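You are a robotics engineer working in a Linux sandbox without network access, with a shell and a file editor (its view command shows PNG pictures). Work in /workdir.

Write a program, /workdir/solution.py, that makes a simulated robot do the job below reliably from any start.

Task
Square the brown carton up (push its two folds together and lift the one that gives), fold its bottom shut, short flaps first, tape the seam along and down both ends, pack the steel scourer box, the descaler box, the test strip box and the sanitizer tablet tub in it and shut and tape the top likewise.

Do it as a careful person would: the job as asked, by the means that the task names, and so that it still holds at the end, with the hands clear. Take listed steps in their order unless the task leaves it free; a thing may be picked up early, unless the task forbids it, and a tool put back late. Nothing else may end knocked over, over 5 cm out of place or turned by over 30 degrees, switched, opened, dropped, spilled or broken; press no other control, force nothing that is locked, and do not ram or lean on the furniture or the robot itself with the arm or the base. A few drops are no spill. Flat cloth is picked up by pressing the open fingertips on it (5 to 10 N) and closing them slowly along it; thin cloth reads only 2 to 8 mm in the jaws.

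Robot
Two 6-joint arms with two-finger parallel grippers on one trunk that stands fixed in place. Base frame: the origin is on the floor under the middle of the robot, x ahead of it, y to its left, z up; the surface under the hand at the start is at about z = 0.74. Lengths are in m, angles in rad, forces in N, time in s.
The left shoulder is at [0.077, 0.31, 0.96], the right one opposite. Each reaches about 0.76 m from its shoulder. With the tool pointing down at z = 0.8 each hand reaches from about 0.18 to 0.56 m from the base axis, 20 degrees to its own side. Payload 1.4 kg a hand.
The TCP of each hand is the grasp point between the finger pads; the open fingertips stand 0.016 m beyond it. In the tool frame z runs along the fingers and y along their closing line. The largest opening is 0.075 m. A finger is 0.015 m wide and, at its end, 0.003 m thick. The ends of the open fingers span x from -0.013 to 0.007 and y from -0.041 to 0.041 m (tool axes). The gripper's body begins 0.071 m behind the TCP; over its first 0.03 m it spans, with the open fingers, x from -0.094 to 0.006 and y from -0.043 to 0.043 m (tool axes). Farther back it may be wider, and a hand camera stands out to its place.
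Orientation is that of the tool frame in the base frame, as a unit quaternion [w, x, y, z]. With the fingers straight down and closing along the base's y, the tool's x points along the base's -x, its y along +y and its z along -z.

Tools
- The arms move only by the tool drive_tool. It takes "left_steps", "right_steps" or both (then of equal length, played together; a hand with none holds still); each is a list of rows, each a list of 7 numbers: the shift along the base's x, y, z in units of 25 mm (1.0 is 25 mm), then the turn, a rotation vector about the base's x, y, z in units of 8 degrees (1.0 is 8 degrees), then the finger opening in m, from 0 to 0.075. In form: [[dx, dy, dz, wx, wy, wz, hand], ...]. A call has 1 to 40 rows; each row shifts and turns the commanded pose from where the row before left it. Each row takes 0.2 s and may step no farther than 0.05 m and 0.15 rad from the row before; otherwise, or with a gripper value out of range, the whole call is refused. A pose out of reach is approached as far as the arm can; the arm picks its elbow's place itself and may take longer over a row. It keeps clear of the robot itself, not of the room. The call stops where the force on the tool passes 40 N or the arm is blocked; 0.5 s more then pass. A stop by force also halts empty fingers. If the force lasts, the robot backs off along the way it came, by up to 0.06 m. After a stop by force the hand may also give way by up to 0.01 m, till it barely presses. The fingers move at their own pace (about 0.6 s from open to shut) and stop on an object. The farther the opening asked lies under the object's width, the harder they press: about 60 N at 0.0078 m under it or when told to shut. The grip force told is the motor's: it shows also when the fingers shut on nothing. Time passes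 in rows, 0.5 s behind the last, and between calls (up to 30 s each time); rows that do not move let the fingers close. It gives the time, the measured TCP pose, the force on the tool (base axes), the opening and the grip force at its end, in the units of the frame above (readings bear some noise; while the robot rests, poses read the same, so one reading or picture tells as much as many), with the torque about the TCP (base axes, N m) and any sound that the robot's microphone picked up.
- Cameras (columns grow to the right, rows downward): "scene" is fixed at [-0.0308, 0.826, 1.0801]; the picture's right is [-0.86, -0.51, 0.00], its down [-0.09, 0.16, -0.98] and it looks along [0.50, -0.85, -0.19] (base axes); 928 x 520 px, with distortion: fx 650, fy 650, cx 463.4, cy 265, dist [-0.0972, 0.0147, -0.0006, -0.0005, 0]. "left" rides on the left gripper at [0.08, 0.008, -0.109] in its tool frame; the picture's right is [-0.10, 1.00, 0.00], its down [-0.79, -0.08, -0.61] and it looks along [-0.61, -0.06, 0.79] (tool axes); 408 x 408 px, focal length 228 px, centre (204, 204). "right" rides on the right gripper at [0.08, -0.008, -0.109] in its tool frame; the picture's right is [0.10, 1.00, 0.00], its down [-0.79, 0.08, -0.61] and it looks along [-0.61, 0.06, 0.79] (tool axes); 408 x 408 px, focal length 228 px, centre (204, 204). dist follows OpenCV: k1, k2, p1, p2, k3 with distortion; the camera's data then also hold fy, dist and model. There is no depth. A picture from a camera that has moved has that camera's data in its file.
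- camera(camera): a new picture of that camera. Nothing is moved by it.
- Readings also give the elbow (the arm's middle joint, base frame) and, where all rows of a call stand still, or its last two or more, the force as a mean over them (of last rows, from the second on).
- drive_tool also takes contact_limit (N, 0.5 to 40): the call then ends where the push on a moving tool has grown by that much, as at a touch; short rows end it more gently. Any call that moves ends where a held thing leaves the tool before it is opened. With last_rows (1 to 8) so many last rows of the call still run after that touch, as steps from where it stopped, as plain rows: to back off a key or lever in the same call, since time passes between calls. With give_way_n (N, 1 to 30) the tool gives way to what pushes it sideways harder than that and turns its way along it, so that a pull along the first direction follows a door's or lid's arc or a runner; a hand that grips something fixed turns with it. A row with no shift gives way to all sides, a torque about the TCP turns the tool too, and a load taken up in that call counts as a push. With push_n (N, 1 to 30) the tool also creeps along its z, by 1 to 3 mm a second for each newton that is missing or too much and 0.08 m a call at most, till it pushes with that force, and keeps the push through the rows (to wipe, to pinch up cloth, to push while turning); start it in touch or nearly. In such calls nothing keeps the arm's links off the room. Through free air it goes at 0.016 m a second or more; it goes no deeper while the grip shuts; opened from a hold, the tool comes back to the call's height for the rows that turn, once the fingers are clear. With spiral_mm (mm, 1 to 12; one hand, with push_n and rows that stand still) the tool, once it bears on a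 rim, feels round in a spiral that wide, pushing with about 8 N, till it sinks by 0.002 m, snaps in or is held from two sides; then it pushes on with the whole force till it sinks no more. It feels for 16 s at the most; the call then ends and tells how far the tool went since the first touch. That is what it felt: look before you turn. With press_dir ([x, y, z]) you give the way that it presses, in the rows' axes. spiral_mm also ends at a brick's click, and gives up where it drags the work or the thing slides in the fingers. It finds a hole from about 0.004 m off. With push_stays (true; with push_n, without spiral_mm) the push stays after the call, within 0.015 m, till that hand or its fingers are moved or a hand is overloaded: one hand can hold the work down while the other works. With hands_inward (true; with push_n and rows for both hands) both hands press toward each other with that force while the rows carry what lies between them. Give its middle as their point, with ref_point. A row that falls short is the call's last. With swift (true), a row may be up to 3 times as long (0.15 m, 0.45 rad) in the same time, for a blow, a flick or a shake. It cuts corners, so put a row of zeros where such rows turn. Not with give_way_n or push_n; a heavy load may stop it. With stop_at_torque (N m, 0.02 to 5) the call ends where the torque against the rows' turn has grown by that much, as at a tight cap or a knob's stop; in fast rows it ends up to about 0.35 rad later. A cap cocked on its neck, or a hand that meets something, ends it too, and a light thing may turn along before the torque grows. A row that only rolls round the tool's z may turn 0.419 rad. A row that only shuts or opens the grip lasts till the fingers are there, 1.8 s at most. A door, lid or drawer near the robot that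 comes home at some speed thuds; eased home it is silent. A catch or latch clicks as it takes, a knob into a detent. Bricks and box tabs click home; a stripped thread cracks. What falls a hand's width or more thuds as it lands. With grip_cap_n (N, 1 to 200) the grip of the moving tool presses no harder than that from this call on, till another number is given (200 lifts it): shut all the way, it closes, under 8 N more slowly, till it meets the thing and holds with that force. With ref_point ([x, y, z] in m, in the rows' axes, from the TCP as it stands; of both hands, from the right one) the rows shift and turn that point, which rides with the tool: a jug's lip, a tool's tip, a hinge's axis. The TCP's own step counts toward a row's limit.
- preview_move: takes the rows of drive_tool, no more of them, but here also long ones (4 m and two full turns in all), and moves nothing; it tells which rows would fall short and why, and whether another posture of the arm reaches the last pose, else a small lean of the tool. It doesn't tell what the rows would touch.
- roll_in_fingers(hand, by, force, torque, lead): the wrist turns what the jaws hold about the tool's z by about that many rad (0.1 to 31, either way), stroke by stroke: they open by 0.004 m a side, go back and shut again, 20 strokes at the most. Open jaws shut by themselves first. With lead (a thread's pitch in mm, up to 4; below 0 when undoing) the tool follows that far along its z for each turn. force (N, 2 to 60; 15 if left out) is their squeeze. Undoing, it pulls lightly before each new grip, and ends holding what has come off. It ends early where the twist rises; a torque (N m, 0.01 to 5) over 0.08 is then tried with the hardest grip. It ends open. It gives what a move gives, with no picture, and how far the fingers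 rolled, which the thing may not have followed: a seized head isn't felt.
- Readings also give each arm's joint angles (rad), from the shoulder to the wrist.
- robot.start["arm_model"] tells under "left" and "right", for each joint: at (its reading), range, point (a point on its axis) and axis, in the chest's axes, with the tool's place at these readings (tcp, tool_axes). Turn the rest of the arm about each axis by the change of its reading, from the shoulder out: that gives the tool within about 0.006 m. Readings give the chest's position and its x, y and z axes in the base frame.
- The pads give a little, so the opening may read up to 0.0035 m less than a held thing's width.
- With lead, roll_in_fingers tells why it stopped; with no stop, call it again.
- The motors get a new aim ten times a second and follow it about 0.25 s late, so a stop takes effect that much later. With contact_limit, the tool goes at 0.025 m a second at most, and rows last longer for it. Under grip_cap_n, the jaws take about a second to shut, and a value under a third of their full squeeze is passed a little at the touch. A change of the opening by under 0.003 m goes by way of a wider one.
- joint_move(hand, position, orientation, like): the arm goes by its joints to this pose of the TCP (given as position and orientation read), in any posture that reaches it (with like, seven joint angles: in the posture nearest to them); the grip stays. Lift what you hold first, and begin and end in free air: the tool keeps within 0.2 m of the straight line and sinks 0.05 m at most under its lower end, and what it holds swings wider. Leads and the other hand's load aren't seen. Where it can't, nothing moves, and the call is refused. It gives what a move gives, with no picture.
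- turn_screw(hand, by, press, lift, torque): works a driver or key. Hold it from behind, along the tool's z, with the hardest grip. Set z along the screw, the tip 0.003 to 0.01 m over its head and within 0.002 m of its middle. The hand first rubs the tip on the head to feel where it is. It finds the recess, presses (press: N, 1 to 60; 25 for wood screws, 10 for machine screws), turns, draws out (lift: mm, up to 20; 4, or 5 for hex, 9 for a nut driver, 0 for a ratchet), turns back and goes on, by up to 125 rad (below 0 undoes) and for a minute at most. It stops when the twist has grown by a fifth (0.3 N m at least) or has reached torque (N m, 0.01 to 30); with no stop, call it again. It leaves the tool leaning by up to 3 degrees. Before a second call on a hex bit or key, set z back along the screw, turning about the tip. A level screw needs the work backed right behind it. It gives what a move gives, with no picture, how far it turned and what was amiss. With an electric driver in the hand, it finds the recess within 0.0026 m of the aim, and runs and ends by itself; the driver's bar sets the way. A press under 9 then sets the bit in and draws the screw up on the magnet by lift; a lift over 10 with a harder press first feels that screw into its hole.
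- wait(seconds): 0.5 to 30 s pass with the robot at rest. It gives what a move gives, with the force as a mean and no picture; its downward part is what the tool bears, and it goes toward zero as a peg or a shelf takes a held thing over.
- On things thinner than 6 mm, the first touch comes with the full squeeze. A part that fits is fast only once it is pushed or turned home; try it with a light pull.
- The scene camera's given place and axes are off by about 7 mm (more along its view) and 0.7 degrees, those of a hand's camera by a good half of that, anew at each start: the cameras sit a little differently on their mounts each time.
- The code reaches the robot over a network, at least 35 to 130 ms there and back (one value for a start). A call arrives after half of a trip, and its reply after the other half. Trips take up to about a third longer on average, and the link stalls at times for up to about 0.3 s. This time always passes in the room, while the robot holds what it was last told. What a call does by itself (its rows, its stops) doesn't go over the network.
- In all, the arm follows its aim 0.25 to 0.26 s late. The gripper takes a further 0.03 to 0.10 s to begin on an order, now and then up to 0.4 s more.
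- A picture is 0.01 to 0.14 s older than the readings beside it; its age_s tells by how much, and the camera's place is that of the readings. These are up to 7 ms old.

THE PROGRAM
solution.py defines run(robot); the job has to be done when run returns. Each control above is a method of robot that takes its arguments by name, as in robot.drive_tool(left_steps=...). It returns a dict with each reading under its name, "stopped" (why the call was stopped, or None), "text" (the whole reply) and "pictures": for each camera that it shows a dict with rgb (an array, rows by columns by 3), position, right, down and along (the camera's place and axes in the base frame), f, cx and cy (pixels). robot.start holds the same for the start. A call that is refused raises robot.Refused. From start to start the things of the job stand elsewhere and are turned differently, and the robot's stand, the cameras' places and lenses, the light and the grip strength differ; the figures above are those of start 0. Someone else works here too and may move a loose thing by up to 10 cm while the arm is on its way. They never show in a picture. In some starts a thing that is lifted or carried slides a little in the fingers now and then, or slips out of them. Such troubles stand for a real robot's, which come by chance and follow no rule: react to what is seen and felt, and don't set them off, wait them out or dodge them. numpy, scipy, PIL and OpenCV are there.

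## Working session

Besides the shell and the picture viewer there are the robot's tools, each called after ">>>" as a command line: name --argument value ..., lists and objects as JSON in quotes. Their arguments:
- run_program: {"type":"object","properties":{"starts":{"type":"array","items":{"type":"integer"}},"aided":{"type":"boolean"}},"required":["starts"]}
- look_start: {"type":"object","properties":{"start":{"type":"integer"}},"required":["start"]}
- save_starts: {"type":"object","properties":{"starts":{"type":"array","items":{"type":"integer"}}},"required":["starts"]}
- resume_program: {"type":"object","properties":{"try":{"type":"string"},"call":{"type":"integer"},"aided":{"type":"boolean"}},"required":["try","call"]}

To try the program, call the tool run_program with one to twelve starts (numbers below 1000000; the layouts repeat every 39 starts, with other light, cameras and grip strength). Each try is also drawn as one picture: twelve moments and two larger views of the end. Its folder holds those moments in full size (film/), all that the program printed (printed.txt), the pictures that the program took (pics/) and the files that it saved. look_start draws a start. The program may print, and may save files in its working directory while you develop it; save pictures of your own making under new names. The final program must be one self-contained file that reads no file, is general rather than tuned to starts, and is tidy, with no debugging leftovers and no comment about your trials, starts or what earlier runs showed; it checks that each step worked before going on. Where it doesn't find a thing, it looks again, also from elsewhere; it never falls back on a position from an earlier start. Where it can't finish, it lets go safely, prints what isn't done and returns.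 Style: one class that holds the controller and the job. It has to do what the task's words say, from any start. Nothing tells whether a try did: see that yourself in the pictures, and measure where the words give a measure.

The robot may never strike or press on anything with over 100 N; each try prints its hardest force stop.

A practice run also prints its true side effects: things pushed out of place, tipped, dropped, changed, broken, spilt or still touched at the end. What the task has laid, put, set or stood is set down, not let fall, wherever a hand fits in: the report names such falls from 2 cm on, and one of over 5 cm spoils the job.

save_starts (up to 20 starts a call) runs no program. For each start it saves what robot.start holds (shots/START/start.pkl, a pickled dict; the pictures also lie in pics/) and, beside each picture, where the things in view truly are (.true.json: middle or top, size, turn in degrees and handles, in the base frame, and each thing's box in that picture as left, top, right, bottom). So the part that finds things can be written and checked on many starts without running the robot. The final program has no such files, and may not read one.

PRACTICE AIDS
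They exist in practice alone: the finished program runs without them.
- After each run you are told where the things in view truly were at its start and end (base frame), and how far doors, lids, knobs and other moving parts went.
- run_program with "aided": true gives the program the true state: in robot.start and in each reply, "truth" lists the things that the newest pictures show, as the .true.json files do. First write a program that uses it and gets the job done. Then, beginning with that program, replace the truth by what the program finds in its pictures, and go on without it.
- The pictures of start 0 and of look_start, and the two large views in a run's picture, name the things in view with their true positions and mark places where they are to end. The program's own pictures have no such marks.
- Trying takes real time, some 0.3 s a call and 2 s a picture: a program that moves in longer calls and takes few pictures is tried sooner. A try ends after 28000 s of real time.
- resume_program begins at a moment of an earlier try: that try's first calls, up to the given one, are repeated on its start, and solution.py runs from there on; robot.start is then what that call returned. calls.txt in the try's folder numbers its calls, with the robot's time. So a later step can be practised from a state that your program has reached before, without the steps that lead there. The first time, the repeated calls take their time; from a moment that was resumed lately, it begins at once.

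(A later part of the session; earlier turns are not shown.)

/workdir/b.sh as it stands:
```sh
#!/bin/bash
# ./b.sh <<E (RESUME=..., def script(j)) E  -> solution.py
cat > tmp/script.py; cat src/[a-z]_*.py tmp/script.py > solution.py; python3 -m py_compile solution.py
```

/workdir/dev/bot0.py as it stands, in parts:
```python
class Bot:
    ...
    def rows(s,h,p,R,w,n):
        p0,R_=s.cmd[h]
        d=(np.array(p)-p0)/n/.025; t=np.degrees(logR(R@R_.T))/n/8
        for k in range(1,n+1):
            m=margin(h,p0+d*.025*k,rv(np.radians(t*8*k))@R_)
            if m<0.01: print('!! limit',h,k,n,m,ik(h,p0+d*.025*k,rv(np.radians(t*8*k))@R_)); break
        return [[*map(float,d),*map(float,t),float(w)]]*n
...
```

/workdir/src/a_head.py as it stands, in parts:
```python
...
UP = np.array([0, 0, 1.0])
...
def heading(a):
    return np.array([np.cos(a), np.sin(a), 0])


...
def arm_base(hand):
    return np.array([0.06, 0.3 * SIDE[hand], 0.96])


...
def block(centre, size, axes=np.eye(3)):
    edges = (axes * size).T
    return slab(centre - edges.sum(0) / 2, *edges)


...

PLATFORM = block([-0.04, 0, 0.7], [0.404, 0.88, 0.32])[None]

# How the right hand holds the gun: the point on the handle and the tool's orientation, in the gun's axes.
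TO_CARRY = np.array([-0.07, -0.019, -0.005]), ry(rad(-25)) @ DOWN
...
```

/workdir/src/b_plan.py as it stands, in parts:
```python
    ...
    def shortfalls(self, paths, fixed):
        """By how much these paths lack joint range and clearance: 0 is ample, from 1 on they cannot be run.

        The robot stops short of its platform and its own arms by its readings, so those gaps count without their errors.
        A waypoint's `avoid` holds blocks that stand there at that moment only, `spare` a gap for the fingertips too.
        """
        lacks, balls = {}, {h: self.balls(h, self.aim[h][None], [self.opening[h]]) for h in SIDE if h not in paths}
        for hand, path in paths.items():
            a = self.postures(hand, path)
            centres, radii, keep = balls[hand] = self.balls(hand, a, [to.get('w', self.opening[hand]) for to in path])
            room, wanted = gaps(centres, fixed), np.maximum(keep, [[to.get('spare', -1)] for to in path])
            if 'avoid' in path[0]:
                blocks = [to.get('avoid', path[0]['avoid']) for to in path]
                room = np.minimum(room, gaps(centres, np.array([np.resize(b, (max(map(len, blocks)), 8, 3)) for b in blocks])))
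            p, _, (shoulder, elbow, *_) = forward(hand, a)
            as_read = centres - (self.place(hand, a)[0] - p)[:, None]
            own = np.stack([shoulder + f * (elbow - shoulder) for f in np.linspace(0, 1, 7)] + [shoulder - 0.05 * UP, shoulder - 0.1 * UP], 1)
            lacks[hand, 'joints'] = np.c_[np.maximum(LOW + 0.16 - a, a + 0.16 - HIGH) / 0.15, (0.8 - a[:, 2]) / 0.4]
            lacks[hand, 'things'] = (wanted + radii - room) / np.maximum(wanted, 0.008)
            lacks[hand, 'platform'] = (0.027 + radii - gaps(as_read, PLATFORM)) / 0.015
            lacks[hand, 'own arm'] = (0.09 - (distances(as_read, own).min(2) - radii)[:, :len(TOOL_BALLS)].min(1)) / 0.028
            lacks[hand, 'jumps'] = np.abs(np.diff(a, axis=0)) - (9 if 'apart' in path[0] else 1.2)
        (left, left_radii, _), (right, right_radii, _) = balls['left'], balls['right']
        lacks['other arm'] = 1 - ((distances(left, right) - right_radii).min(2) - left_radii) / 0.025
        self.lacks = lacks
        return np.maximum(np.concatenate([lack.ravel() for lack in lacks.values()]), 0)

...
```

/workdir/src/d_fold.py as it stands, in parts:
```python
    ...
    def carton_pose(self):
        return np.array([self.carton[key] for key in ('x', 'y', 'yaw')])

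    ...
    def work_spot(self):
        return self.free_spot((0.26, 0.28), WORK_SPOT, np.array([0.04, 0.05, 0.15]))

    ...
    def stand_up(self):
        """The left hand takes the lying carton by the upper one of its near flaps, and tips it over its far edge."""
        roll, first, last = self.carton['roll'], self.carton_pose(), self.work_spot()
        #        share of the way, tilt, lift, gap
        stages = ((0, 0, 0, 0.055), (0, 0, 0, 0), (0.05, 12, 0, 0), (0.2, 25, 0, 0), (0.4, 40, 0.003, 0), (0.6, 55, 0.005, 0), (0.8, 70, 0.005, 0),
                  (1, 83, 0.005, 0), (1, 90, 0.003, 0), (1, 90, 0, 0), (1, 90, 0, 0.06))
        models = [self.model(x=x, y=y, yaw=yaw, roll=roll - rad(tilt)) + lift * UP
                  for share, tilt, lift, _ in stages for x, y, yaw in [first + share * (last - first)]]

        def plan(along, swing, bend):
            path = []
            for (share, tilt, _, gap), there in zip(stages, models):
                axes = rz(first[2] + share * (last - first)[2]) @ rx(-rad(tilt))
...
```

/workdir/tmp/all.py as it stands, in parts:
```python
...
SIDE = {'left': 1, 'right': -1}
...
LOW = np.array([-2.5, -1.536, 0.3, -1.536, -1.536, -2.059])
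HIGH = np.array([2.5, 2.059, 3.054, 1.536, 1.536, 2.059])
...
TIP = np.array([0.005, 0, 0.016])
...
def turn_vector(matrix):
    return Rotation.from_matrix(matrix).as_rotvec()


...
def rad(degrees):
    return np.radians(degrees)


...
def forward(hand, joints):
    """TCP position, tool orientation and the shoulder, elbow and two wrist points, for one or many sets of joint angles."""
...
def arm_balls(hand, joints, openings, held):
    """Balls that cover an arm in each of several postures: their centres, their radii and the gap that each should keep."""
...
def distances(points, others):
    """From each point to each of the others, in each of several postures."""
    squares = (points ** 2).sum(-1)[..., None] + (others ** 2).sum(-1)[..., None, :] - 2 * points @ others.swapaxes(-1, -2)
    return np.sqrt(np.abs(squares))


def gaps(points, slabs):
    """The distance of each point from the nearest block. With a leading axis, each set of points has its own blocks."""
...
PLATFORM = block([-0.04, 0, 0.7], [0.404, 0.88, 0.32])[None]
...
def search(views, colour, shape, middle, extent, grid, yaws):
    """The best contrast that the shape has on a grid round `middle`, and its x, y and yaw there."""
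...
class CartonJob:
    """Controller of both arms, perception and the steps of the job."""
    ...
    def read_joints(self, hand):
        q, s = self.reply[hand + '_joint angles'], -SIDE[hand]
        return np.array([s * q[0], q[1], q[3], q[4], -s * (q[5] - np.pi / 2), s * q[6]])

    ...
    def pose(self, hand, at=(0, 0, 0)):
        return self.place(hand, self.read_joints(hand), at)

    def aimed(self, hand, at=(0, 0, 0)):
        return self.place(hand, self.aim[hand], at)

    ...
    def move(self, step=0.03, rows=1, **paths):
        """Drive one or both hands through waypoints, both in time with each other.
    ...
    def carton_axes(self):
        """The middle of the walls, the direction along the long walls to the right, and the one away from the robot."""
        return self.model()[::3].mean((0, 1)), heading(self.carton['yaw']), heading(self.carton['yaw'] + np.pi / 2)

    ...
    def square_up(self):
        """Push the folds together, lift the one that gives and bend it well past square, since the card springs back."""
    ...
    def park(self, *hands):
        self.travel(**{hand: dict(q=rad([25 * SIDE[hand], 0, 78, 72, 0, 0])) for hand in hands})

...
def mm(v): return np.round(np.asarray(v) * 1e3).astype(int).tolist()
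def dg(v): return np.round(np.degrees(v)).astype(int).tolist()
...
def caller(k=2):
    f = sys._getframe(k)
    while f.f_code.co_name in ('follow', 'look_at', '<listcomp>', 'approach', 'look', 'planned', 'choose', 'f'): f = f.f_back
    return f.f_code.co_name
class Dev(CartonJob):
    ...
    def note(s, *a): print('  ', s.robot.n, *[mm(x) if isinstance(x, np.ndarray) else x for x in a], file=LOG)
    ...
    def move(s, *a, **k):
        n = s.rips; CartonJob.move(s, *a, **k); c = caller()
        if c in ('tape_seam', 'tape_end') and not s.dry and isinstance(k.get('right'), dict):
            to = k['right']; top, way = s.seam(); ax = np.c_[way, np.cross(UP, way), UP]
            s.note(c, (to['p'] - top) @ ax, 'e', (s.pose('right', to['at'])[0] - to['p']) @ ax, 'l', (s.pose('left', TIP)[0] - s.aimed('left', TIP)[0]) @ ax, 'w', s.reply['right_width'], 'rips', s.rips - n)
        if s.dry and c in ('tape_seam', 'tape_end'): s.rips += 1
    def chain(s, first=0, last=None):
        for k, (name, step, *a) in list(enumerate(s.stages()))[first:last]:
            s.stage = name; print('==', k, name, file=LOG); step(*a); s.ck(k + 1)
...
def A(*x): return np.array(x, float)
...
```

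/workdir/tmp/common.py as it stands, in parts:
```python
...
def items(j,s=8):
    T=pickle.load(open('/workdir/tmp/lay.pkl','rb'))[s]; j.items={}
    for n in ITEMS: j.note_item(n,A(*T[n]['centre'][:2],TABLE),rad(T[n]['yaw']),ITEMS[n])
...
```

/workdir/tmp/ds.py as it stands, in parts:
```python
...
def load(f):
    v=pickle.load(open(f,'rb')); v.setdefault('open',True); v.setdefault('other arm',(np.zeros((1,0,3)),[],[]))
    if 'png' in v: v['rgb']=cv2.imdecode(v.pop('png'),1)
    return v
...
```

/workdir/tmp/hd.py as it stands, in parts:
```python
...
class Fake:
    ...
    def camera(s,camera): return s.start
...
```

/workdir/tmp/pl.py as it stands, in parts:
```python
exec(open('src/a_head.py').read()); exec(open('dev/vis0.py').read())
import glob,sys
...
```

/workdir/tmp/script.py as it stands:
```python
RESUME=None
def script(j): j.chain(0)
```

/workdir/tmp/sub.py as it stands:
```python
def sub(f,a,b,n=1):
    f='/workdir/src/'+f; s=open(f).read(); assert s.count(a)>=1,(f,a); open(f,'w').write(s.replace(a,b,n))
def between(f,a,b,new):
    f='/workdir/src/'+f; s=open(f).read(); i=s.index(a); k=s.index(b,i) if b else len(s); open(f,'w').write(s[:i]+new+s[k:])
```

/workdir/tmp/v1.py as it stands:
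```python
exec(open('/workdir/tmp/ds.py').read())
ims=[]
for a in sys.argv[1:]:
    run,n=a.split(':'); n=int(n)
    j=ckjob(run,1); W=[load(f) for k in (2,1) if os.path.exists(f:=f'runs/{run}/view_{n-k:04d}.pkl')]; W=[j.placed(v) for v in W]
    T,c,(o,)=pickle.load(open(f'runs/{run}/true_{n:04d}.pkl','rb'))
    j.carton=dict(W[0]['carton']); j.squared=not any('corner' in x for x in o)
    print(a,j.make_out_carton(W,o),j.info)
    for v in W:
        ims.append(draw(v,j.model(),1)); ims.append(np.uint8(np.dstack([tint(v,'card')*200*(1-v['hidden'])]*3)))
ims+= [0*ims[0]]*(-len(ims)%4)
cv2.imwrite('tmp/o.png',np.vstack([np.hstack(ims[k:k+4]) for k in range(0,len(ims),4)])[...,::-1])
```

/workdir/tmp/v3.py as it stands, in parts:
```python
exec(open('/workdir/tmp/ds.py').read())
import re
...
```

```bash
cd /workdir; ./b.sh <<'E'
RESUME=None
def script(j):
    j.park('left','right'); rng=np.random.default_rng(1); out=[]
    safe=rad([-60,20,90,-30,40,40]); j.move(0.04,left=dict(q=safe,w=.065))
    p0,R0=j.command['left']
    for n in range(170):
        while True:
            q=rad([-93,42,106,-42,64,66])+rng.uniform(-1,1,6)*rad([25,22,25,35,22,45])
            if (q>LOW+.05).all() and (q<HIGH-.05).all(): break
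        fs=np.r_[np.linspace(0,.6,7)[1:],np.linspace(.6,1,35)[1:]]; Q=safe+fs[:,None]*(q-safe); rows=[]; p,R=p0,R0
        for a in Q:
            p1,R1,_=forward('left',a); rows.append([*((p1-p)/.025).tolist(),*(turn_vector(R1@R.T)/rad(8)).tolist(),.065]); p,R=p1,R1
        try: t=j.robot.r.preview_move(left_steps=rows)['text']
        except j.robot.Refused as e: t='refused '+str(e)
        out.append((Q,t))
    pickle.dump(out,open('probe.pkl','wb'))
E
```

```text
(no output)
```

>>> run_program --starts '[11]' --aided true

```text
start 11: the program ran to its end; ended at 20 s after 172 calls; force stops 0; side effects: none; picture: runs/067_start11/film.png
truly, at the start (base frame, m): brown carton middle [0.48, -0.067, 0.742], turned -95.0 degrees; steel scourer box middle [0.375, 0.163, 0.762], turned 97.0 degrees; brown carton inside top [0.431, -0.063, 0.828], turned -95.0 degrees; descaler box middle [0.578, 0.14, 0.758], turned -84.0 degrees; test strip box middle [0.463, 0.138, 0.753], turned 97.0 degrees; sanitizer tablet tub middle [0.663, 0.139, 0.762], turned 7.0 degrees; brown carton front bottom flap middle [0.382, -0.058, 0.742], turned to 0.0 degrees (shut 90.0, open 0.0); brown carton back bottom flap middle [0.367, -0.228, 0.752], turned to 0.0 degrees (shut 90.0, open 0.0); brown carton left bottom flap middle [0.389, -0.024, 0.749], turned to 0.0 degrees (shut 90.0, open 0.0); brown carton right bottom flap middle [0.368, -0.263, 0.745], turned to -0.0 degrees (shut 90.0, open 0.0); brown carton back wall middle [0.465, -0.236, 0.752], turned to 178.0 degrees (shut 90.0, open 0.0); brown carton left wall middle [0.483, -0.032, 0.749], turned to 2.0 degrees (shut 90.0, open 0.0); blue tea towel middle [0.482, 0.402, 0.764], its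 own corners [[0.42, 0.498, 0.742], [0.437, 0.367, 0.741], [0.462, 0.301, 0.742], [0.618, 0.482, 0.742]], 27% lying open; brown carton front top flap middle [0.579, -0.076, 0.742], turned to 0.0 degrees (shut 90.0, open 0.0); brown carton left top flap middle [0.578, -0.04, 0.749], turned to 0.0 degrees (shut 90.0, open 0.0); brown carton back top flap middle [0.564, -0.245, 0.752], turned to 0.0 degrees (shut 90.0, open 0.0)
truly, at the end (base frame, m): brown carton middle [0.48, -0.067, 0.742], turned -95.0 degrees; steel scourer box middle [0.375, 0.163, 0.762], turned 97.0 degrees; brown carton inside top [0.431, -0.063, 0.828], turned -95.0 degrees; descaler box middle [0.578, 0.14, 0.758], turned -84.0 degrees; test strip box middle [0.463, 0.138, 0.753], turned 97.0 degrees; sanitizer tablet tub middle [0.663, 0.139, 0.762], turned 7.0 degrees; brown carton right bottom flap middle [0.368, -0.263, 0.745], turned to -0.0 degrees (shut 90.0, open 0.0); brown carton back bottom flap middle [0.367, -0.228, 0.752], turned to 0.0 degrees (shut 90.0, open 0.0); brown carton back wall middle [0.465, -0.236, 0.752], turned to 178.0 degrees (shut 90.0, open 0.0); red tape gun middle [0.597, -0.44, 0.769], turned 0.0 degrees; brown carton left wall middle [0.483, -0.032, 0.749], turned to 2.0 degrees (shut 90.0, open 0.0); brown carton left bottom flap middle [0.389, -0.024, 0.749], turned to 0.0 degrees (shut 90.0, open 0.0); brown carton back top flap middle [0.564, -0.245, 0.752], turned to 0.0 degrees (shut 90.0, open 0.0); brown carton front bottom flap middle [0.382, -0.058, 0.742], turned to 0.0 degrees (shut 90.0, open 0.0)
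truly, parts that move: brown carton front bottom flap turns from 90 (shut) to 0 (open) degrees: 0 at the start, 0 to 0 on the way, 0 at the end; brown carton back bottom flap turns from 90 (shut) to 0 (open) degrees: 0 at the start, 0 to 0 on the way, 0 at the end; brown carton left bottom flap turns from 90 (shut) to 0 (open) degrees: 0 at the start, 0 to 0 on the way, 0 at the end; brown carton right bottom flap turns from 90 (shut) to 0 (open) degrees: -0 at the start, -0 to -0 on the way, -0 at the end; brown carton back wall turns from 90 (shut) to 0 (open) degrees: 178 at the start, 178 to 178 on the way, 178 at the end; brown carton left wall turns from 90 (shut) to 0 (open) degrees: 2 at the start, 2 to 2 on the way, 2 at the end; brown carton front top flap turns from 90 (shut) to 0 (open) degrees: 0 at the start, 0 to 0 on the way, 0 at the end; brown carton left top flap turns from 90 (shut) to 0 (open) degrees: 0 at the start, 0 to 0 on the way, 0 at the end
done 2
```

```bash
cd /workdir; python3 - <<'E'
import pickle,glob
o=pickle.load(open(sorted(glob.glob('runs/*/probe.pkl'))[-1],'rb'))
for Q,t in o[:6]: print(t[:420].replace('\n',' | ')); print()
E
```

```text
left hand would fall short: row 18, 19, 20, 21, 22, 23, 24, 25, 26, 27, 28, 29, 30, 31, 32, 33, 34, 35, 36, 37, 38, 39, 40 (row 18: the arm would meet the robot's body; short by 0.007 m and 0.017 rad; no clear posture reaches the last pose from here)

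every row is in reach

left hand would fall short: row 9, 10, 11, 12, 13, 14, 15, 16, 17, 18, 19, 20, 21, 22, 23, 24, 25, 26, 27, 28, 29, 30, 31, 32, 33, 34, 35, 36, 37, 38, 39, 40 (row 9: the arm would meet the other arm; short by 0.008 m and 0.017 rad; no clear posture reaches the last pose from here)

left hand would fall short: row 22, 23, 24, 25, 26, 27, 28, 29, 30, 31, 32, 33, 34, 35, 36, 37, 38, 39, 40 (row 22: the arm would meet the robot's body; short by 0.005 m and 0.017 rad; no clear posture reaches the last pose from here)

every row is in reach

every row is in reach
```

```bash
cd /workdir; cat > tmp/v4.py <<'E'
exec(open('/workdir/tmp/ds.py').read())
o=pickle.load(open('/workdir/runs/067_start11/probe.pkl','rb'))
def seg(c,x,y,z0,z1): return np.hypot(np.hypot(c[...,0]-x,c[...,1]-y),np.maximum(np.maximum(z0-c[...,2],c[...,2]-z1),0))
def feats(Q):
    c,r,_=arm_balls('left',Q,[.075]*len(Q),np.zeros((0,4)))
    cr,rr,_=arm_balls('right',rad([[-25,0,78,72,0,0]]),[.075],np.zeros((0,4)))
    return dict(plat=gaps(c,PLATFORM)-r,mast=seg(c,-.04,0,.8,2)-r,base=seg(c,.06,-.3,.8,1.0)-r,arm=(distances(c,np.repeat(cr,len(Q),0))-rr).min(2)-r),c
OK=[];B={}
for Q,t in o:
    m=re.search(r'\(row (\d+): ([^;]*);',t)
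    if 'refused' in t: continue
    k=int(m.group(1))-1 if m else len(Q); OK+=list(Q[:k])
    if m: B.setdefault(m.group(2),[]).append(Q[k])
F,_=feats(np.array(OK))
for n,f in F.items(): print('ok min',n,mm(np.sort(f.min(1))[:6]),'per ball',{i:int(v*1e3) for i,v in enumerate(f.min(0)) if v<f.min()+.025})
for why,Q in B.items():
    F,c=feats(np.array(Q)); print(why,len(Q))
    if 'meet' in why: print('  '+'; '.join(' '.join(f'{n[0]}{int(F[n][i].min()*1e3)}/{F[n][i].argmin()}' for n in (('plat','mast') if 'body' in why else ('base','arm'))) for i in range(min(len(Q),70))))
E
python3 tmp/v4.py
```

```text
ok min plat [-14, -14, -12, -11, -11, -10] per ball {13: -3, 14: 0, 15: -5, 16: 0, 17: 1, 18: -8, 19: -4, 20: 1, 21: -1, 22: -8, 23: 5, 25: 3, 28: 6, 31: -4, 32: -5, 33: -11, 34: 6, 35: 5, 36: 4, 37: -14, 42: 1}
ok min mast [16, 16, 17, 18, 18, 18] per ball {42: 30, 43: 18, 44: 16, 45: 22, 46: 40}
ok min base [37, 37, 37, 38, 38, 40] per ball {10: 56, 16: 61, 17: 50, 20: 50, 21: 36, 22: 52, 31: 53, 32: 49, 33: 50, 41: 51}
ok min arm [-3, -1, -1, 1, 1, 1] per ball {3: 12, 5: 15, 6: 9, 9: 13, 10: 0, 11: 21, 12: 19, 13: 19, 20: 10, 21: 0, 22: -3, 23: 3, 24: 3, 25: 18, 31: 19, 41: 20}
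the arm would meet the robot's body 77
  p-7/21 m91/46; p113/19 m19/43; p-14/16 m58/45; p83/18 m26/43; p126/37 m23/43; p-14/16 m69/45; p-10/33 m141/47; p-7/33 m138/47; p-8/22 m99/46; p-9/33 m164/40; p-14/37 m75/46; p-3/22 m83/46; p-18/18 m66/45; p142/37 m14/43; p-9/33 m135/47; p-18/15 m46/45; p136/19 m19/43; p-9/33 m160/40; p56/37 m23/43; p-9/31 m109/47; p122/37 m23/43; p24/19 m41/44; p133/18 m13/44; p110/21 m13/44; p-9/32 m108/47; p-12/18 m70/45; p-12/37 m58/43; p37/37 m26/43; p-18/37 m87/46; p11/21 m61/46; p-8/32 m111/47; p-4/33 m156/40; p-7/15 m46/44; p56/18 m19/43; p2/37 m57/45; p-19/22 m106/46; p-7/33 m159/40; p-16/37 m71/46; p-14/33 m153/40; p66/11 m27/43; p158/19 m21/43; p-11/33 m156/47; p-12/33 m145/47; p-7/18 m65/46; p-9/32 m108/47; p45/18 m27/43; p-14/22 m101/46; p-13/21 m70/45; p42/37 m23/43; p167/38 m16/44; p1/21 m85/45; p111/16 m19/43; p22/18 m59/45; p36/21 m22/44; p-5/37 m108/47; p63/18 m64/46; p0/37 m55/46; p37/21 m21/43; p123/18 m15/44; p-7/15 m47/42; p-5/33 m140/47; p31/21 m13/44; p-1/42 m119/47; p181/38 m17/43; p-13/33 m140/40; p-7/18 m60/46; p104/42 m59/46; p-9/33 m151/47; p-5/19 m80/46; p-9/33 m163/47
the arm would meet the other arm 43
  b52/22 a41/23; b65/21 a-2/21; b39/21 a31/24; b138/18 a-4/21; b46/21 a-4/10; b89/18 a0/21; b53/22 a1/23; b65/19 a-28/21; b139/20 a-1/21; b101/18 a-27/21; b66/19 a-1/22; b46/21 a37/22; b62/20 a0/21; b61/21 a49/24; b54/22 a44/41; b71/20 a4/21; b42/21 a21/23; b65/20 a0/21; b82/20 a-2/21; b96/18 a-15/21; b24/22 a32/24; b48/32 a50/41; b119/20 a8/21; b76/18 a-11/21; b42/21 a28/21; b34/22 a40/24; b248/18 a45/21; b40/21 a61/10; b60/22 a35/10; b70/21 a-1/22; b56/21 a13/22; b105/22 a-8/22; b50/22 a54/10; b37/21 a-2/23; b76/18 a-5/21; b172/37 a48/20; b17/21 a-13/10; b59/21 a53/10; b44/21 a11/22; b52/22 a74/41; b53/21 a53/23; b52/22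 a27/22; b54/21 a24/23
```

```bash
cd /workdir; cat > tmp/e1.py <<'E'
exec(open('tmp/sub.py').read())
sub('a_head.py',"PLATFORM = block([-0.04, 0, 0.7], [0.404, 0.88, 0.32])[None]\n","PLATFORM = block([-0.04, 0, 0.7], [0.404, 0.88, 0.32])[None]\nMAST = np.array([(-0.04, 0, z) for z in np.arange(0.88, 1.3, 0.04)])\n")
sub('b_plan.py',"            lacks[hand, 'own arm']","""            posts = np.r_[MAST, arm_base(hand) * [1, -1, 1] + np.outer([-0.08, -0.04, 0, 0.04], UP)]
            lacks[hand, 'posts'] = (0.085 + radii - distances(as_read, posts).min(2)) / 0.022
            lacks[hand, 'own arm']""")
sub('d_fold.py',"""        roll, first, last = self.carton['roll'], self.carton_pose(), self.work_spot()
        low, high""","""        roll, first, last = self.carton['roll'], self.carton_pose(), self.work_spot()
        last += 0.06 * heading(last[2] + np.pi / 2)
        low, high""")
E
python3 tmp/e1.py; for s in 19 25; do echo "#### $s"; awk '/== 2/,0' runs/066_start$s/log.txt | grep -v '^ *File\|^    [a-z~]\|^     \+[~^]' | cut -c1-200 | head -48; done
```

```text
#### 19
== 2 squaring the carton up
   38 plan plan_squaring -0.00904 -0.03 1.7 22.4 -25 1.33e-16 18 -40 -0.107 6.11 -0.119 5.95 | 0.15 0.7s 
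   40 square_up 1 2 l [0, -1, 1] r [1, 1, 1]
   49 found [-4, 6, 2] [1, 0, 1] h [13, -5]
   50 square_up 6 8 l [1, -3, 2] r [-3, 2, -10]
   51 square_up 8 11 l [0, -1, 0] r [-4, -5, -7]
   51 span [2]
   52 square_up 11 14 l [-8, 11, -12] r [-1, -6, -3]
   53 square_up 14 16 l [-6, 3, -9] r [1, -5, 3]
   54 square_up 16 20 l [0, -1, 0] r [2, -3, -3]
   56 square_up 20 None l [-1, -1, -1] r [-5, 6, -1]
   61 carton True 202 0.64 0.5s at [413, -88] [-71, -90, 92] [0, 1, 0, 1] moved [1, -16] -1
   61    true: err [1, -1] [0, 0] z 0 {'left wall': 92}
CK 3 61 t=147
== 3 turning its bottom up
   62 plan stand_up -0.0383 49.8 11.1 | 0.07 0.1s 
   64 stand_up 1 2 l [1, -1, 2]
   66 stand_up 2 9 l [7, 0, 3]
   67 stand_up 9 10 l [6, -2, 5]
   69 stand_up 10 None l [2, -2, -4]
   73 carton True 163 0.51 0.3s at [344, -185] [-102, -180, 97] [90, 5, 0, -2] moved [-46, 15] -28
   73    true: err [-43, -5] [-28, 17] z -1 {'left wall': 80}
CK 4 73 t=176
== 4 folding its bottom shut
   73 plan fold_long_flaps -0.0476 0.639 -7.01 -87.1 33.4 -6.51 36 44.3 -60.7 3.84 43.5 -37.7 29.7 | 0.30 6.3s 
   75 fold_long_flaps 1 2 l [8, 0, -6] r [-3, 0, -3]
   87 push True 10 calls l [15, 13, -22] [-0.0, 0.0, -3.5] r [-12, -2, -8] [0.0, -0.0, -3.5]
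   89 fold_long_flaps 10 None l [2, -3, 2] r [2, 1, -2]
   93 carton False 91 0.33 0.2s at [344, -185] [-102, -180, 97] [50, 90, 50, 90] moved [0, 0] 0
   93    true: err [61, 31] [-31, 13] z -3 {'front b': 42, 'left wall': 84}
   97 carton False 82 0.28 0.2s at [344, -185] [-102, -180, 97] [50, 90, 50, 90] moved [0, 0] 0
   97    true: err [61, 31] [-31, 13] z -3 {'front b': 42, 'left wall': 84}
Traceback (most recent call last):
<run_path>.Failed: the carton cannot be made out

#### 25
== 2 squaring the carton up
   39 plan plan_squaring 0.0165 -0.0145 -3.89 -15.9 -29.6 -6.43 7.88 -40.6 0 5 0 5 | 0.09 0.8s 
   41 square_up 1 2 l [0, -1, 0] r [-1, 1, 0]
   51 found [-1, 4, 0] [2, -2, 0] h [13, -2]
   52 square_up 3 8 l [1, -4, 0] r [-2, 2, -5]
   53 square_up 8 11 l [0, -2, 0] r [-2, -3, -2]
   53 span [1]
   54 square_up 11 14 l [-4, 5, -8] r [-2, -3, 1]
   55 square_up 14 16 l [-5, 0, -6] r [-6, 3, 3]
   56 square_up 16 20 l [-2, -1, -1] r [-2, -26, -15]
   58 square_up 20 None l [-1, -1, -1] r [-2, 0, -6]
   63 carton True 157 0.55 0.5s at [343, -8] [-79, -90, 93] [0, -2, -2, -1] moved [3, -7] 2
   63    true: err [5, 10] [0, 1] z 0 {'left wall': 92}
CK 3 63 t=155
== 3 turning its bottom up
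   64 plan stand_up -0.0402 49.6 13 | 0.27 0.1s 
   66 stand_up 1 2 l [-2, -6, 10]
   68 FAILED stand_up the flap is not in the fingers [('stand_up', 1124)]
   76 carton True 189 0.55 0.3s at [367, -24] [-83, -90, 85] [0, -2, 0, -4] moved [25, -16] -4
   76    true: err [4, 9] [0, 1] z 0 {'left wall': 84}
   77 plan stand_up -0.0312 51 16 | 0.46 0.2s 
   79 stand_up 1 2 l [-2, -3, 5]
   81 FAILED stand_up the flap is not in the fingers [('stand_up', 1124)]
   89 carton False 77 0.24 0.3s at [367, -24] [-83, -90, 85] [0, -2, 0, -4] moved [0, 0] 0
   89    true: err [-8, 32] [3, 18] z 0 {'left wall': 68}
   93 carton False 66 0.2 0.4s at [367, -24] [-83, -90, 85] [0, -2, 0, -4] moved [0, 0] 0
   93    true: err [-8, 32] [3, 18] z 0 {'left wall': 68}
Traceback (most recent call last):
<run_path>.Failed: the carton cannot be made out
```

```bash
cd /workdir; python3 tmp/v1.py 066_start19:73 066_start25:63 066_start25:76 066_start2:238; ls runs/066_start25/film
```

```text
066_start19:73 True (np.int64(163), np.float64(0.51))
066_start25:63 True (np.int64(157), np.float64(0.55))
066_start25:76 True (np.int64(189), np.float64(0.55))
066_start2:238 False (np.int64(122), np.float64(0.42))
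00_0s.png
01_16s.png
02_28s.png
03_47s.png
04_74s.png
05_92s.png
06_104s.png
07_126s.png
08_155s.png
09_187s.png
10_216s.png
11_221s.png
```

View /workdir/tmp/o.png

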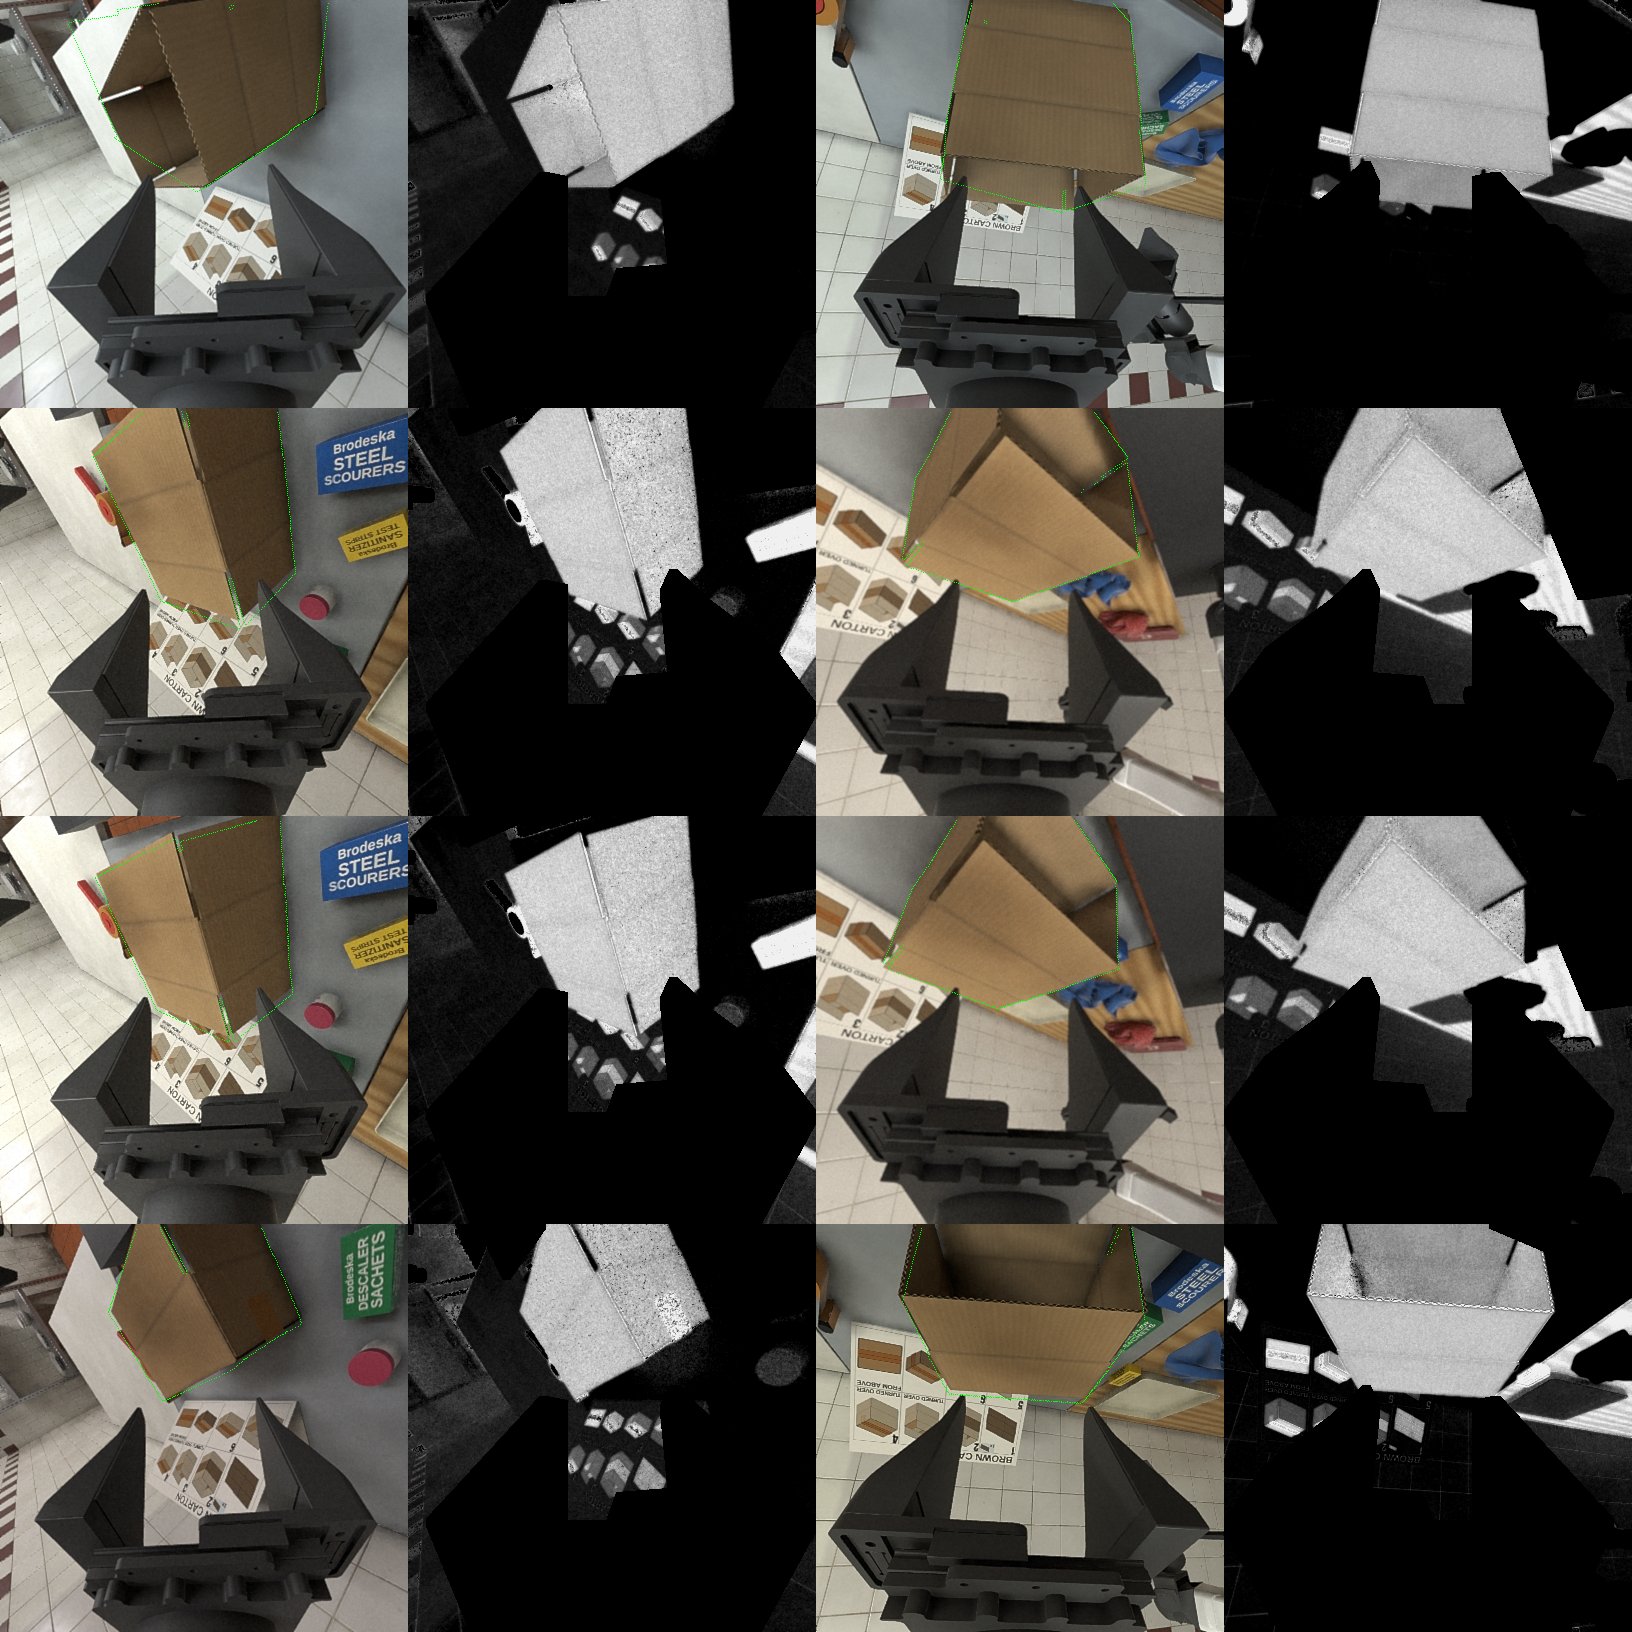

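```bash
cd /workdir; for s in 5 32; do echo "#### $s"; awk '/== 2/,0' runs/066_start$s/log.txt | grep -v '^ *File\|^    [a-z~]\|^     \+[~^]' | cut -c1-170 | head -34; done; echo; for s in 0 2 8 11 13 16 29 37; do echo -n "$s: "; awk '/== 2/,/== 3/' runs/066_start$s/log.txt | grep 'plan_sq\|11 14\|14 16\|16 20\|span\|true' | sed 's/^ *[0-9]* *//; s/square_up//; s/plan plan_squaring//' | awk '{for(i=1;i<=NF;i++) if ($i ~ /^-?[0-9]+\.[0-9]+(e-?[0-9]+)?$/ && ($i>1 || $i<-1)) $i=int($i); printf "%s; ", $0}'| cut -c1-330; echo; done
```

```text
#### 5
== 2 squaring the carton up
   40 plan plan_squaring -0.00059 -0.0343 -6.69e-18 18 -31 4.84 25.8 -39.3 4.08e-18 5 -0.326 7.64 | 0.02 0.6s 
   42 square_up 1 2 l [-2, 0, -2] r [-4, 0, 0]
   52 found [0, 4, 0] [16, 27, 8] h [13, 6]
   61 found [0, 5, 0] [0, 1, -1] h [11, -1]
   62 square_up 6 8 l [-3, -5, 1] r [2, 2, -6]
   63 square_up 8 11 l [-1, -3, 0] r [-6, -4, -8]
   63 span [3]
   64 square_up 11 14 l [-1, 8, -14] r [-4, -7, -2]
   65 square_up 14 16 l [-7, 2, -13] r [-2, 0, 3]
  >> 66 stopped in row 4 (left hand): the force on the tool passed its limit at 40 N (the readings are from after the stop); the commanded pose is now the measured one
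   68 FAILED square_up a move was stopped (stopped in row 4 (left hand): the force on the tool passed its limit at 40 N (the readings are from after the stop); the comman
   77 carton True 272 0.73 0.5s at [479, -12] [-108, -90, 38] [0, 1, -1, 2] moved [19, 60] 4
   77    true: err [-3, -2] [-1, 1] z 0 {'left wall': 36}
   77 plan plan_squaring 0.0105 -0.034 -0.496 13.1 -28.9 4.58 25.3 -39.3 -7.58e-18 5 0.421 21.5 | 0.11 0.5s 
   79 square_up 1 2 l [-2, -1, -1] r [-1, 0, 1]
   86 found [-1, 3, 0] [7, 19, 0] h [11, -6]
   92 found [-2, 3, 0] [7, 21, -3] h [9, -7]
   101 found [-1, 3, 0] [7, 20, -6] h [7, -7]
   107 found [0, 2, 0] [6, 20, -7] h [5, -6]
   116 found [0, 3, 0] [9, 21, -7] h [3, -5]
   117 FAILED square_up the fold does not give [('square_up', 1087)]
   126 carton False 157 0.5 0.6s at [479, -12] [-108, -90, 38] [0, 1, -1, 2] moved [0, 0] 0
   126    true: err [-1, 5] [-1, 18] z 0 {'left wall': 20}
   130 carton True 178 0.56 0.6s at [489, -21] [-108, -90, 19] [4, 3, 5, 5] moved [10, -9] 0
   130    true: err [10, -4] [-1, -1] z 0 {'left wall': 20}
   130 item test str True find_carton [459, 254] 71  moved [19, 31] err [10, 11] -1
   130 plan plan_squaring 0.00633 -0.0353 -0.105 15.1 -28.7 5.7 27.3 -39.5 4.99e-21 5 1.38 25.3 | 0.13 0.6s 
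   132 square_up 1 2 l [0, 0, 1] r [-4, 1, 0]
   138 found [-1, 2, 0] [12, 29, -3] h [1, 3]
   143 found [-1, 2, 0] [13, 28, -6] h [-1, 1]
   152 found [-1, 3, 0] [15, 28, -6] h [-3, 3]
   161 found [-1, 2, 0] [15, 28, -8] h [-5, 4]
   168 found [-1, 2, 0] [13, 28, -11] h [-7, 3]
#### 32
== 2 squaring the carton up
   40 plan plan_squaring 0.011 -0.0297 -2.89 -11.4 -29 -2.43 4.39 -37.7 0 5 0 5 | 0.08 0.6s 
   42 square_up 1 2 l [-2, 1, -1] r [1, -1, 1]
   52 found [-4, 5, 1] [3, -1, 3] h [13, -3]
   53 square_up 3 8 l [-1, -1, 3] r [-5, 2, -10]
   54 square_up 8 11 l [-3, 0, 1] r [-7, -3, -6]
   54 span [2]
   55 square_up 11 14 l [-5, 11, -15] r [-6, -6, -3]
  >> 56 stopped in row 9 (left hand): the force on the tool passed its limit at 40 N (the readings are from after the stop); the commanded pose is now the measured one
   58 FAILED square_up a move was stopped (stopped in row 9 (left hand): the force on the tool passed its limit at 40 N (the readings are from after the stop); the comman
   67 carton True 185 0.63 0.5s at [366, -170] [-65, -90, 27] [0, 0, 0, 1] moved [6, 60] 0
   67    true: err [0, 3] [-1, -2] z 0 {'left wall': 29}
   67 plan plan_squaring 0.017 -0.0198 -9.95 -0.213 -25 -6.13 6.23 -37.4 -0.0457 5.35 -0.0199 5.15 | 0.42 1.3s 
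   69 square_up 1 2 l [-1, 2, -1] r [-1, -2, 0]
   78 found [-3, 11, -1] [-18, 31, 4] h [13, -7]
   87 found [-4, 11, -1] [-17, 30, 2] h [11, -6]
   96 found [-3, 10, -1] [-20, 28, -3] h [9, -10]
   105 found [-4, 11, -2] [-19, 30, -3] h [7, -8]
   114 found [-3, 10, -1] [-19, 30, -6] h [5, -8]
   115 FAILED square_up the fold does not give [('square_up', 1087)]
   124 carton True 251 0.82 0.6s at [366, -170] [-64, -90, 17] [0, 0, -1, -1] moved [0, -1] 1
   124    true: err [-1, 5] [0, -1] z 0 {'left wall': 18}
   124 plan plan_squaring 0.0134 -0.0148 -10 -2.46 -25 -4.88 4.47 -38 0 5 0 5 | 0.65 4.5s l platform [1, 37] 0.6; l things [5, 5] 0.4
   126 square_up 1 2 l [0, 0, 0] r [-1, 1, 0]
   136 found [-2, 8, -1] [-22, 31, -4] h [3, -4]
   144 found [-2, 8, -1] [-21, 33, -5] h [1, -2]
   149 found [-2, 8, -1] [-23, 31, -10] h [-1, -5]
   158 found [-2, 8, -1] [-26, 33, -13] h [-3, -7]
   167 found [-2, 8, -1] [-24, 35, -13] h [-5, -5]
   168 FAILED square_up the fold does not give [('square_up', 1087)]
   177 carton True 253 0.89 0.5s at [366, -172] [-64, -90, 6] [0, 0, -1, -1] moved [0, -2] 0
   177    true: err [-3, 6] [0, -1] z 0 {'left wall': 8}
   177 plan plan_squaring 0.0126 -0.014 -10 -3.29 -25 -4.51 3.79 -38.1 0 5 0 5 | 0.71 3.8s l platform [1, 37] 0.7; l things [5, 5] 0.5
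   179 square_up 1 2 l [-1, 2, 0] r [0, -1, 1]

0:  0 -0.03 0 18 -31 0 18 -40 0 5 0 5 | 0.00 0.1s ; span [-1];  11 14 l [-1, 7, -15] r [2, -1, 2];  14 16 l [-5, 1, -11] r [1, 0, 3];  16 20 l [-4, 0, -4] r [-6, -11, -4]; true: err [3, 6] [0, 0] z 0 {'left wall': 92}; 

2: -0.0119 -0.03 2 21 -26 5.8e-18 18 -40 -0.259 16 -0.00586 5 | 0.41 1.0s; span [0];  11 14 l [-5, 9, -13] r [-2, -1, -1];  14 16 l [-6, 5, -8] r [-2, -1, 2];  16 20 l [-5, 2, -2] r [-7, -10, -5]; true: err [2, 2] [0, -1] z 0 {'left wall': 92}; 

8: -0.0168 -0.03 -8.61e-19 18 -31 1.47e-18 18 -40 -2 27 -0.0643 5 | 0.20 0.7s; span [-2];  11 14 l [-4, 4, -12] r [1, 1, 3];  14 16 l [-6, 2, -9] r [0, 1, 2];  16 20 l [-2, 1, -3] r [-8, -14, -5]; true: err [4, 1] [0, 0] z 0 {'left wall': 92}; 

11: 0.00104 -0.03 -0.0902 16 -30 0 18 -40 0 5 0 5 | 0.00 0.4s; span [3];  11 14 l [0, 8, -13] r [-7, -7, 1];  14 16 l [-5, 1, -10] r [-5, -4, 6];  16 20 l [-3, 1, -2] r [-7, -21, -1]; true: err [2, 2] [-2, 0] z 0 {'left wall': 92}; 

13: 0.00606 -0.03 -0.368 6 -30 -4 7 -39 0 5 0 5 | 0.03 0.5s; span [1];  11 14 l [-3, 8, -14] r [-1, -1, -1];  14 16 l [-1, 2, -8] r [-1, 0, 1];  16 20 l [-1, -1, -1] r [1, -9, -4]; true: err [-1, 5] [1, -1] z 0 {'left wall': 92}; 

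16:  0 -0.03 0 18 -31 0 18 -40 0 5 0 5 | 0.00 0.2s ; span [1];  11 14 l [-2, 7, -12] r [-3, -7, 1];  14 16 l [-7, 0, -9] r [-3, -2, 4];  16 20 l [-4, 0, -3] r [-5, -29, -18]; true: err [-4, 3] [1, 0] z 0 {'left wall': 92}; 

29: -0.024 -0.0716 10 34 -26 10 42 -47 0 5 0 5 | 0.25 2.7s; span [2];  11 14 l [6, 12, -16] r [-4, -2, -3];  14 16 l [0, 6, -11] r [-6, -4, 1];  16 20 l [0, 1, 0] r [-11, -12, -5]; true: err [6, 1] [1, 1] z 0 {'left wall': 92}; 

37: -0.00283 -0.0104 0.283 16 -27 12 16 -38 -0.657 11 -0.498 8 | 0.07 0.6s; span [1];  11 14 l [-10, 7, -11] r [1, -4, -3];  14 16 l [-6, 2, -6] r [-1, -3, 2];  16 20 l [-4, -2, -2] r [4, -13, -5]; true: err [4, -1] [0, 0] z 0 {'left wall': 92}; 
```

```bash
cd /workdir; ./b.sh <<'E'
RESUME=None
class Dev(Dev):
    def follow(s, paths, first=0, last=None, step=0.015):
        if caller() != 'square_up' or first not in (11,14,16): return super().follow(paths, first, last, step)
        _,u,v=s.carton_axes(); ax=np.c_[u,v,UP]
        for k in range(first,last):
            CartonJob.follow(s, paths, k, k+1, step)
            if k<18:
                s.note('k',k,*[x for h in SIDE for at in [paths[h][k]['at']] for x in (h[0],(s.pose(h,at)[0]-s.aimed(h,at)[0])@ax,np.round(s.reply[h+'_wrist_force']@ax).tolist())],'zl',A(s.pose('left',TIP)[0][2]-paths['left'][5]['p'][2]),dg(s.read_joints('left')-s.aim['left']),dg(s.aim['left']))
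            if k in (13,14,15): s.robot.camera(camera='left')
def script(j):
    j.chain(0,2); j.square_up()
E
```

```text
(no output)
```

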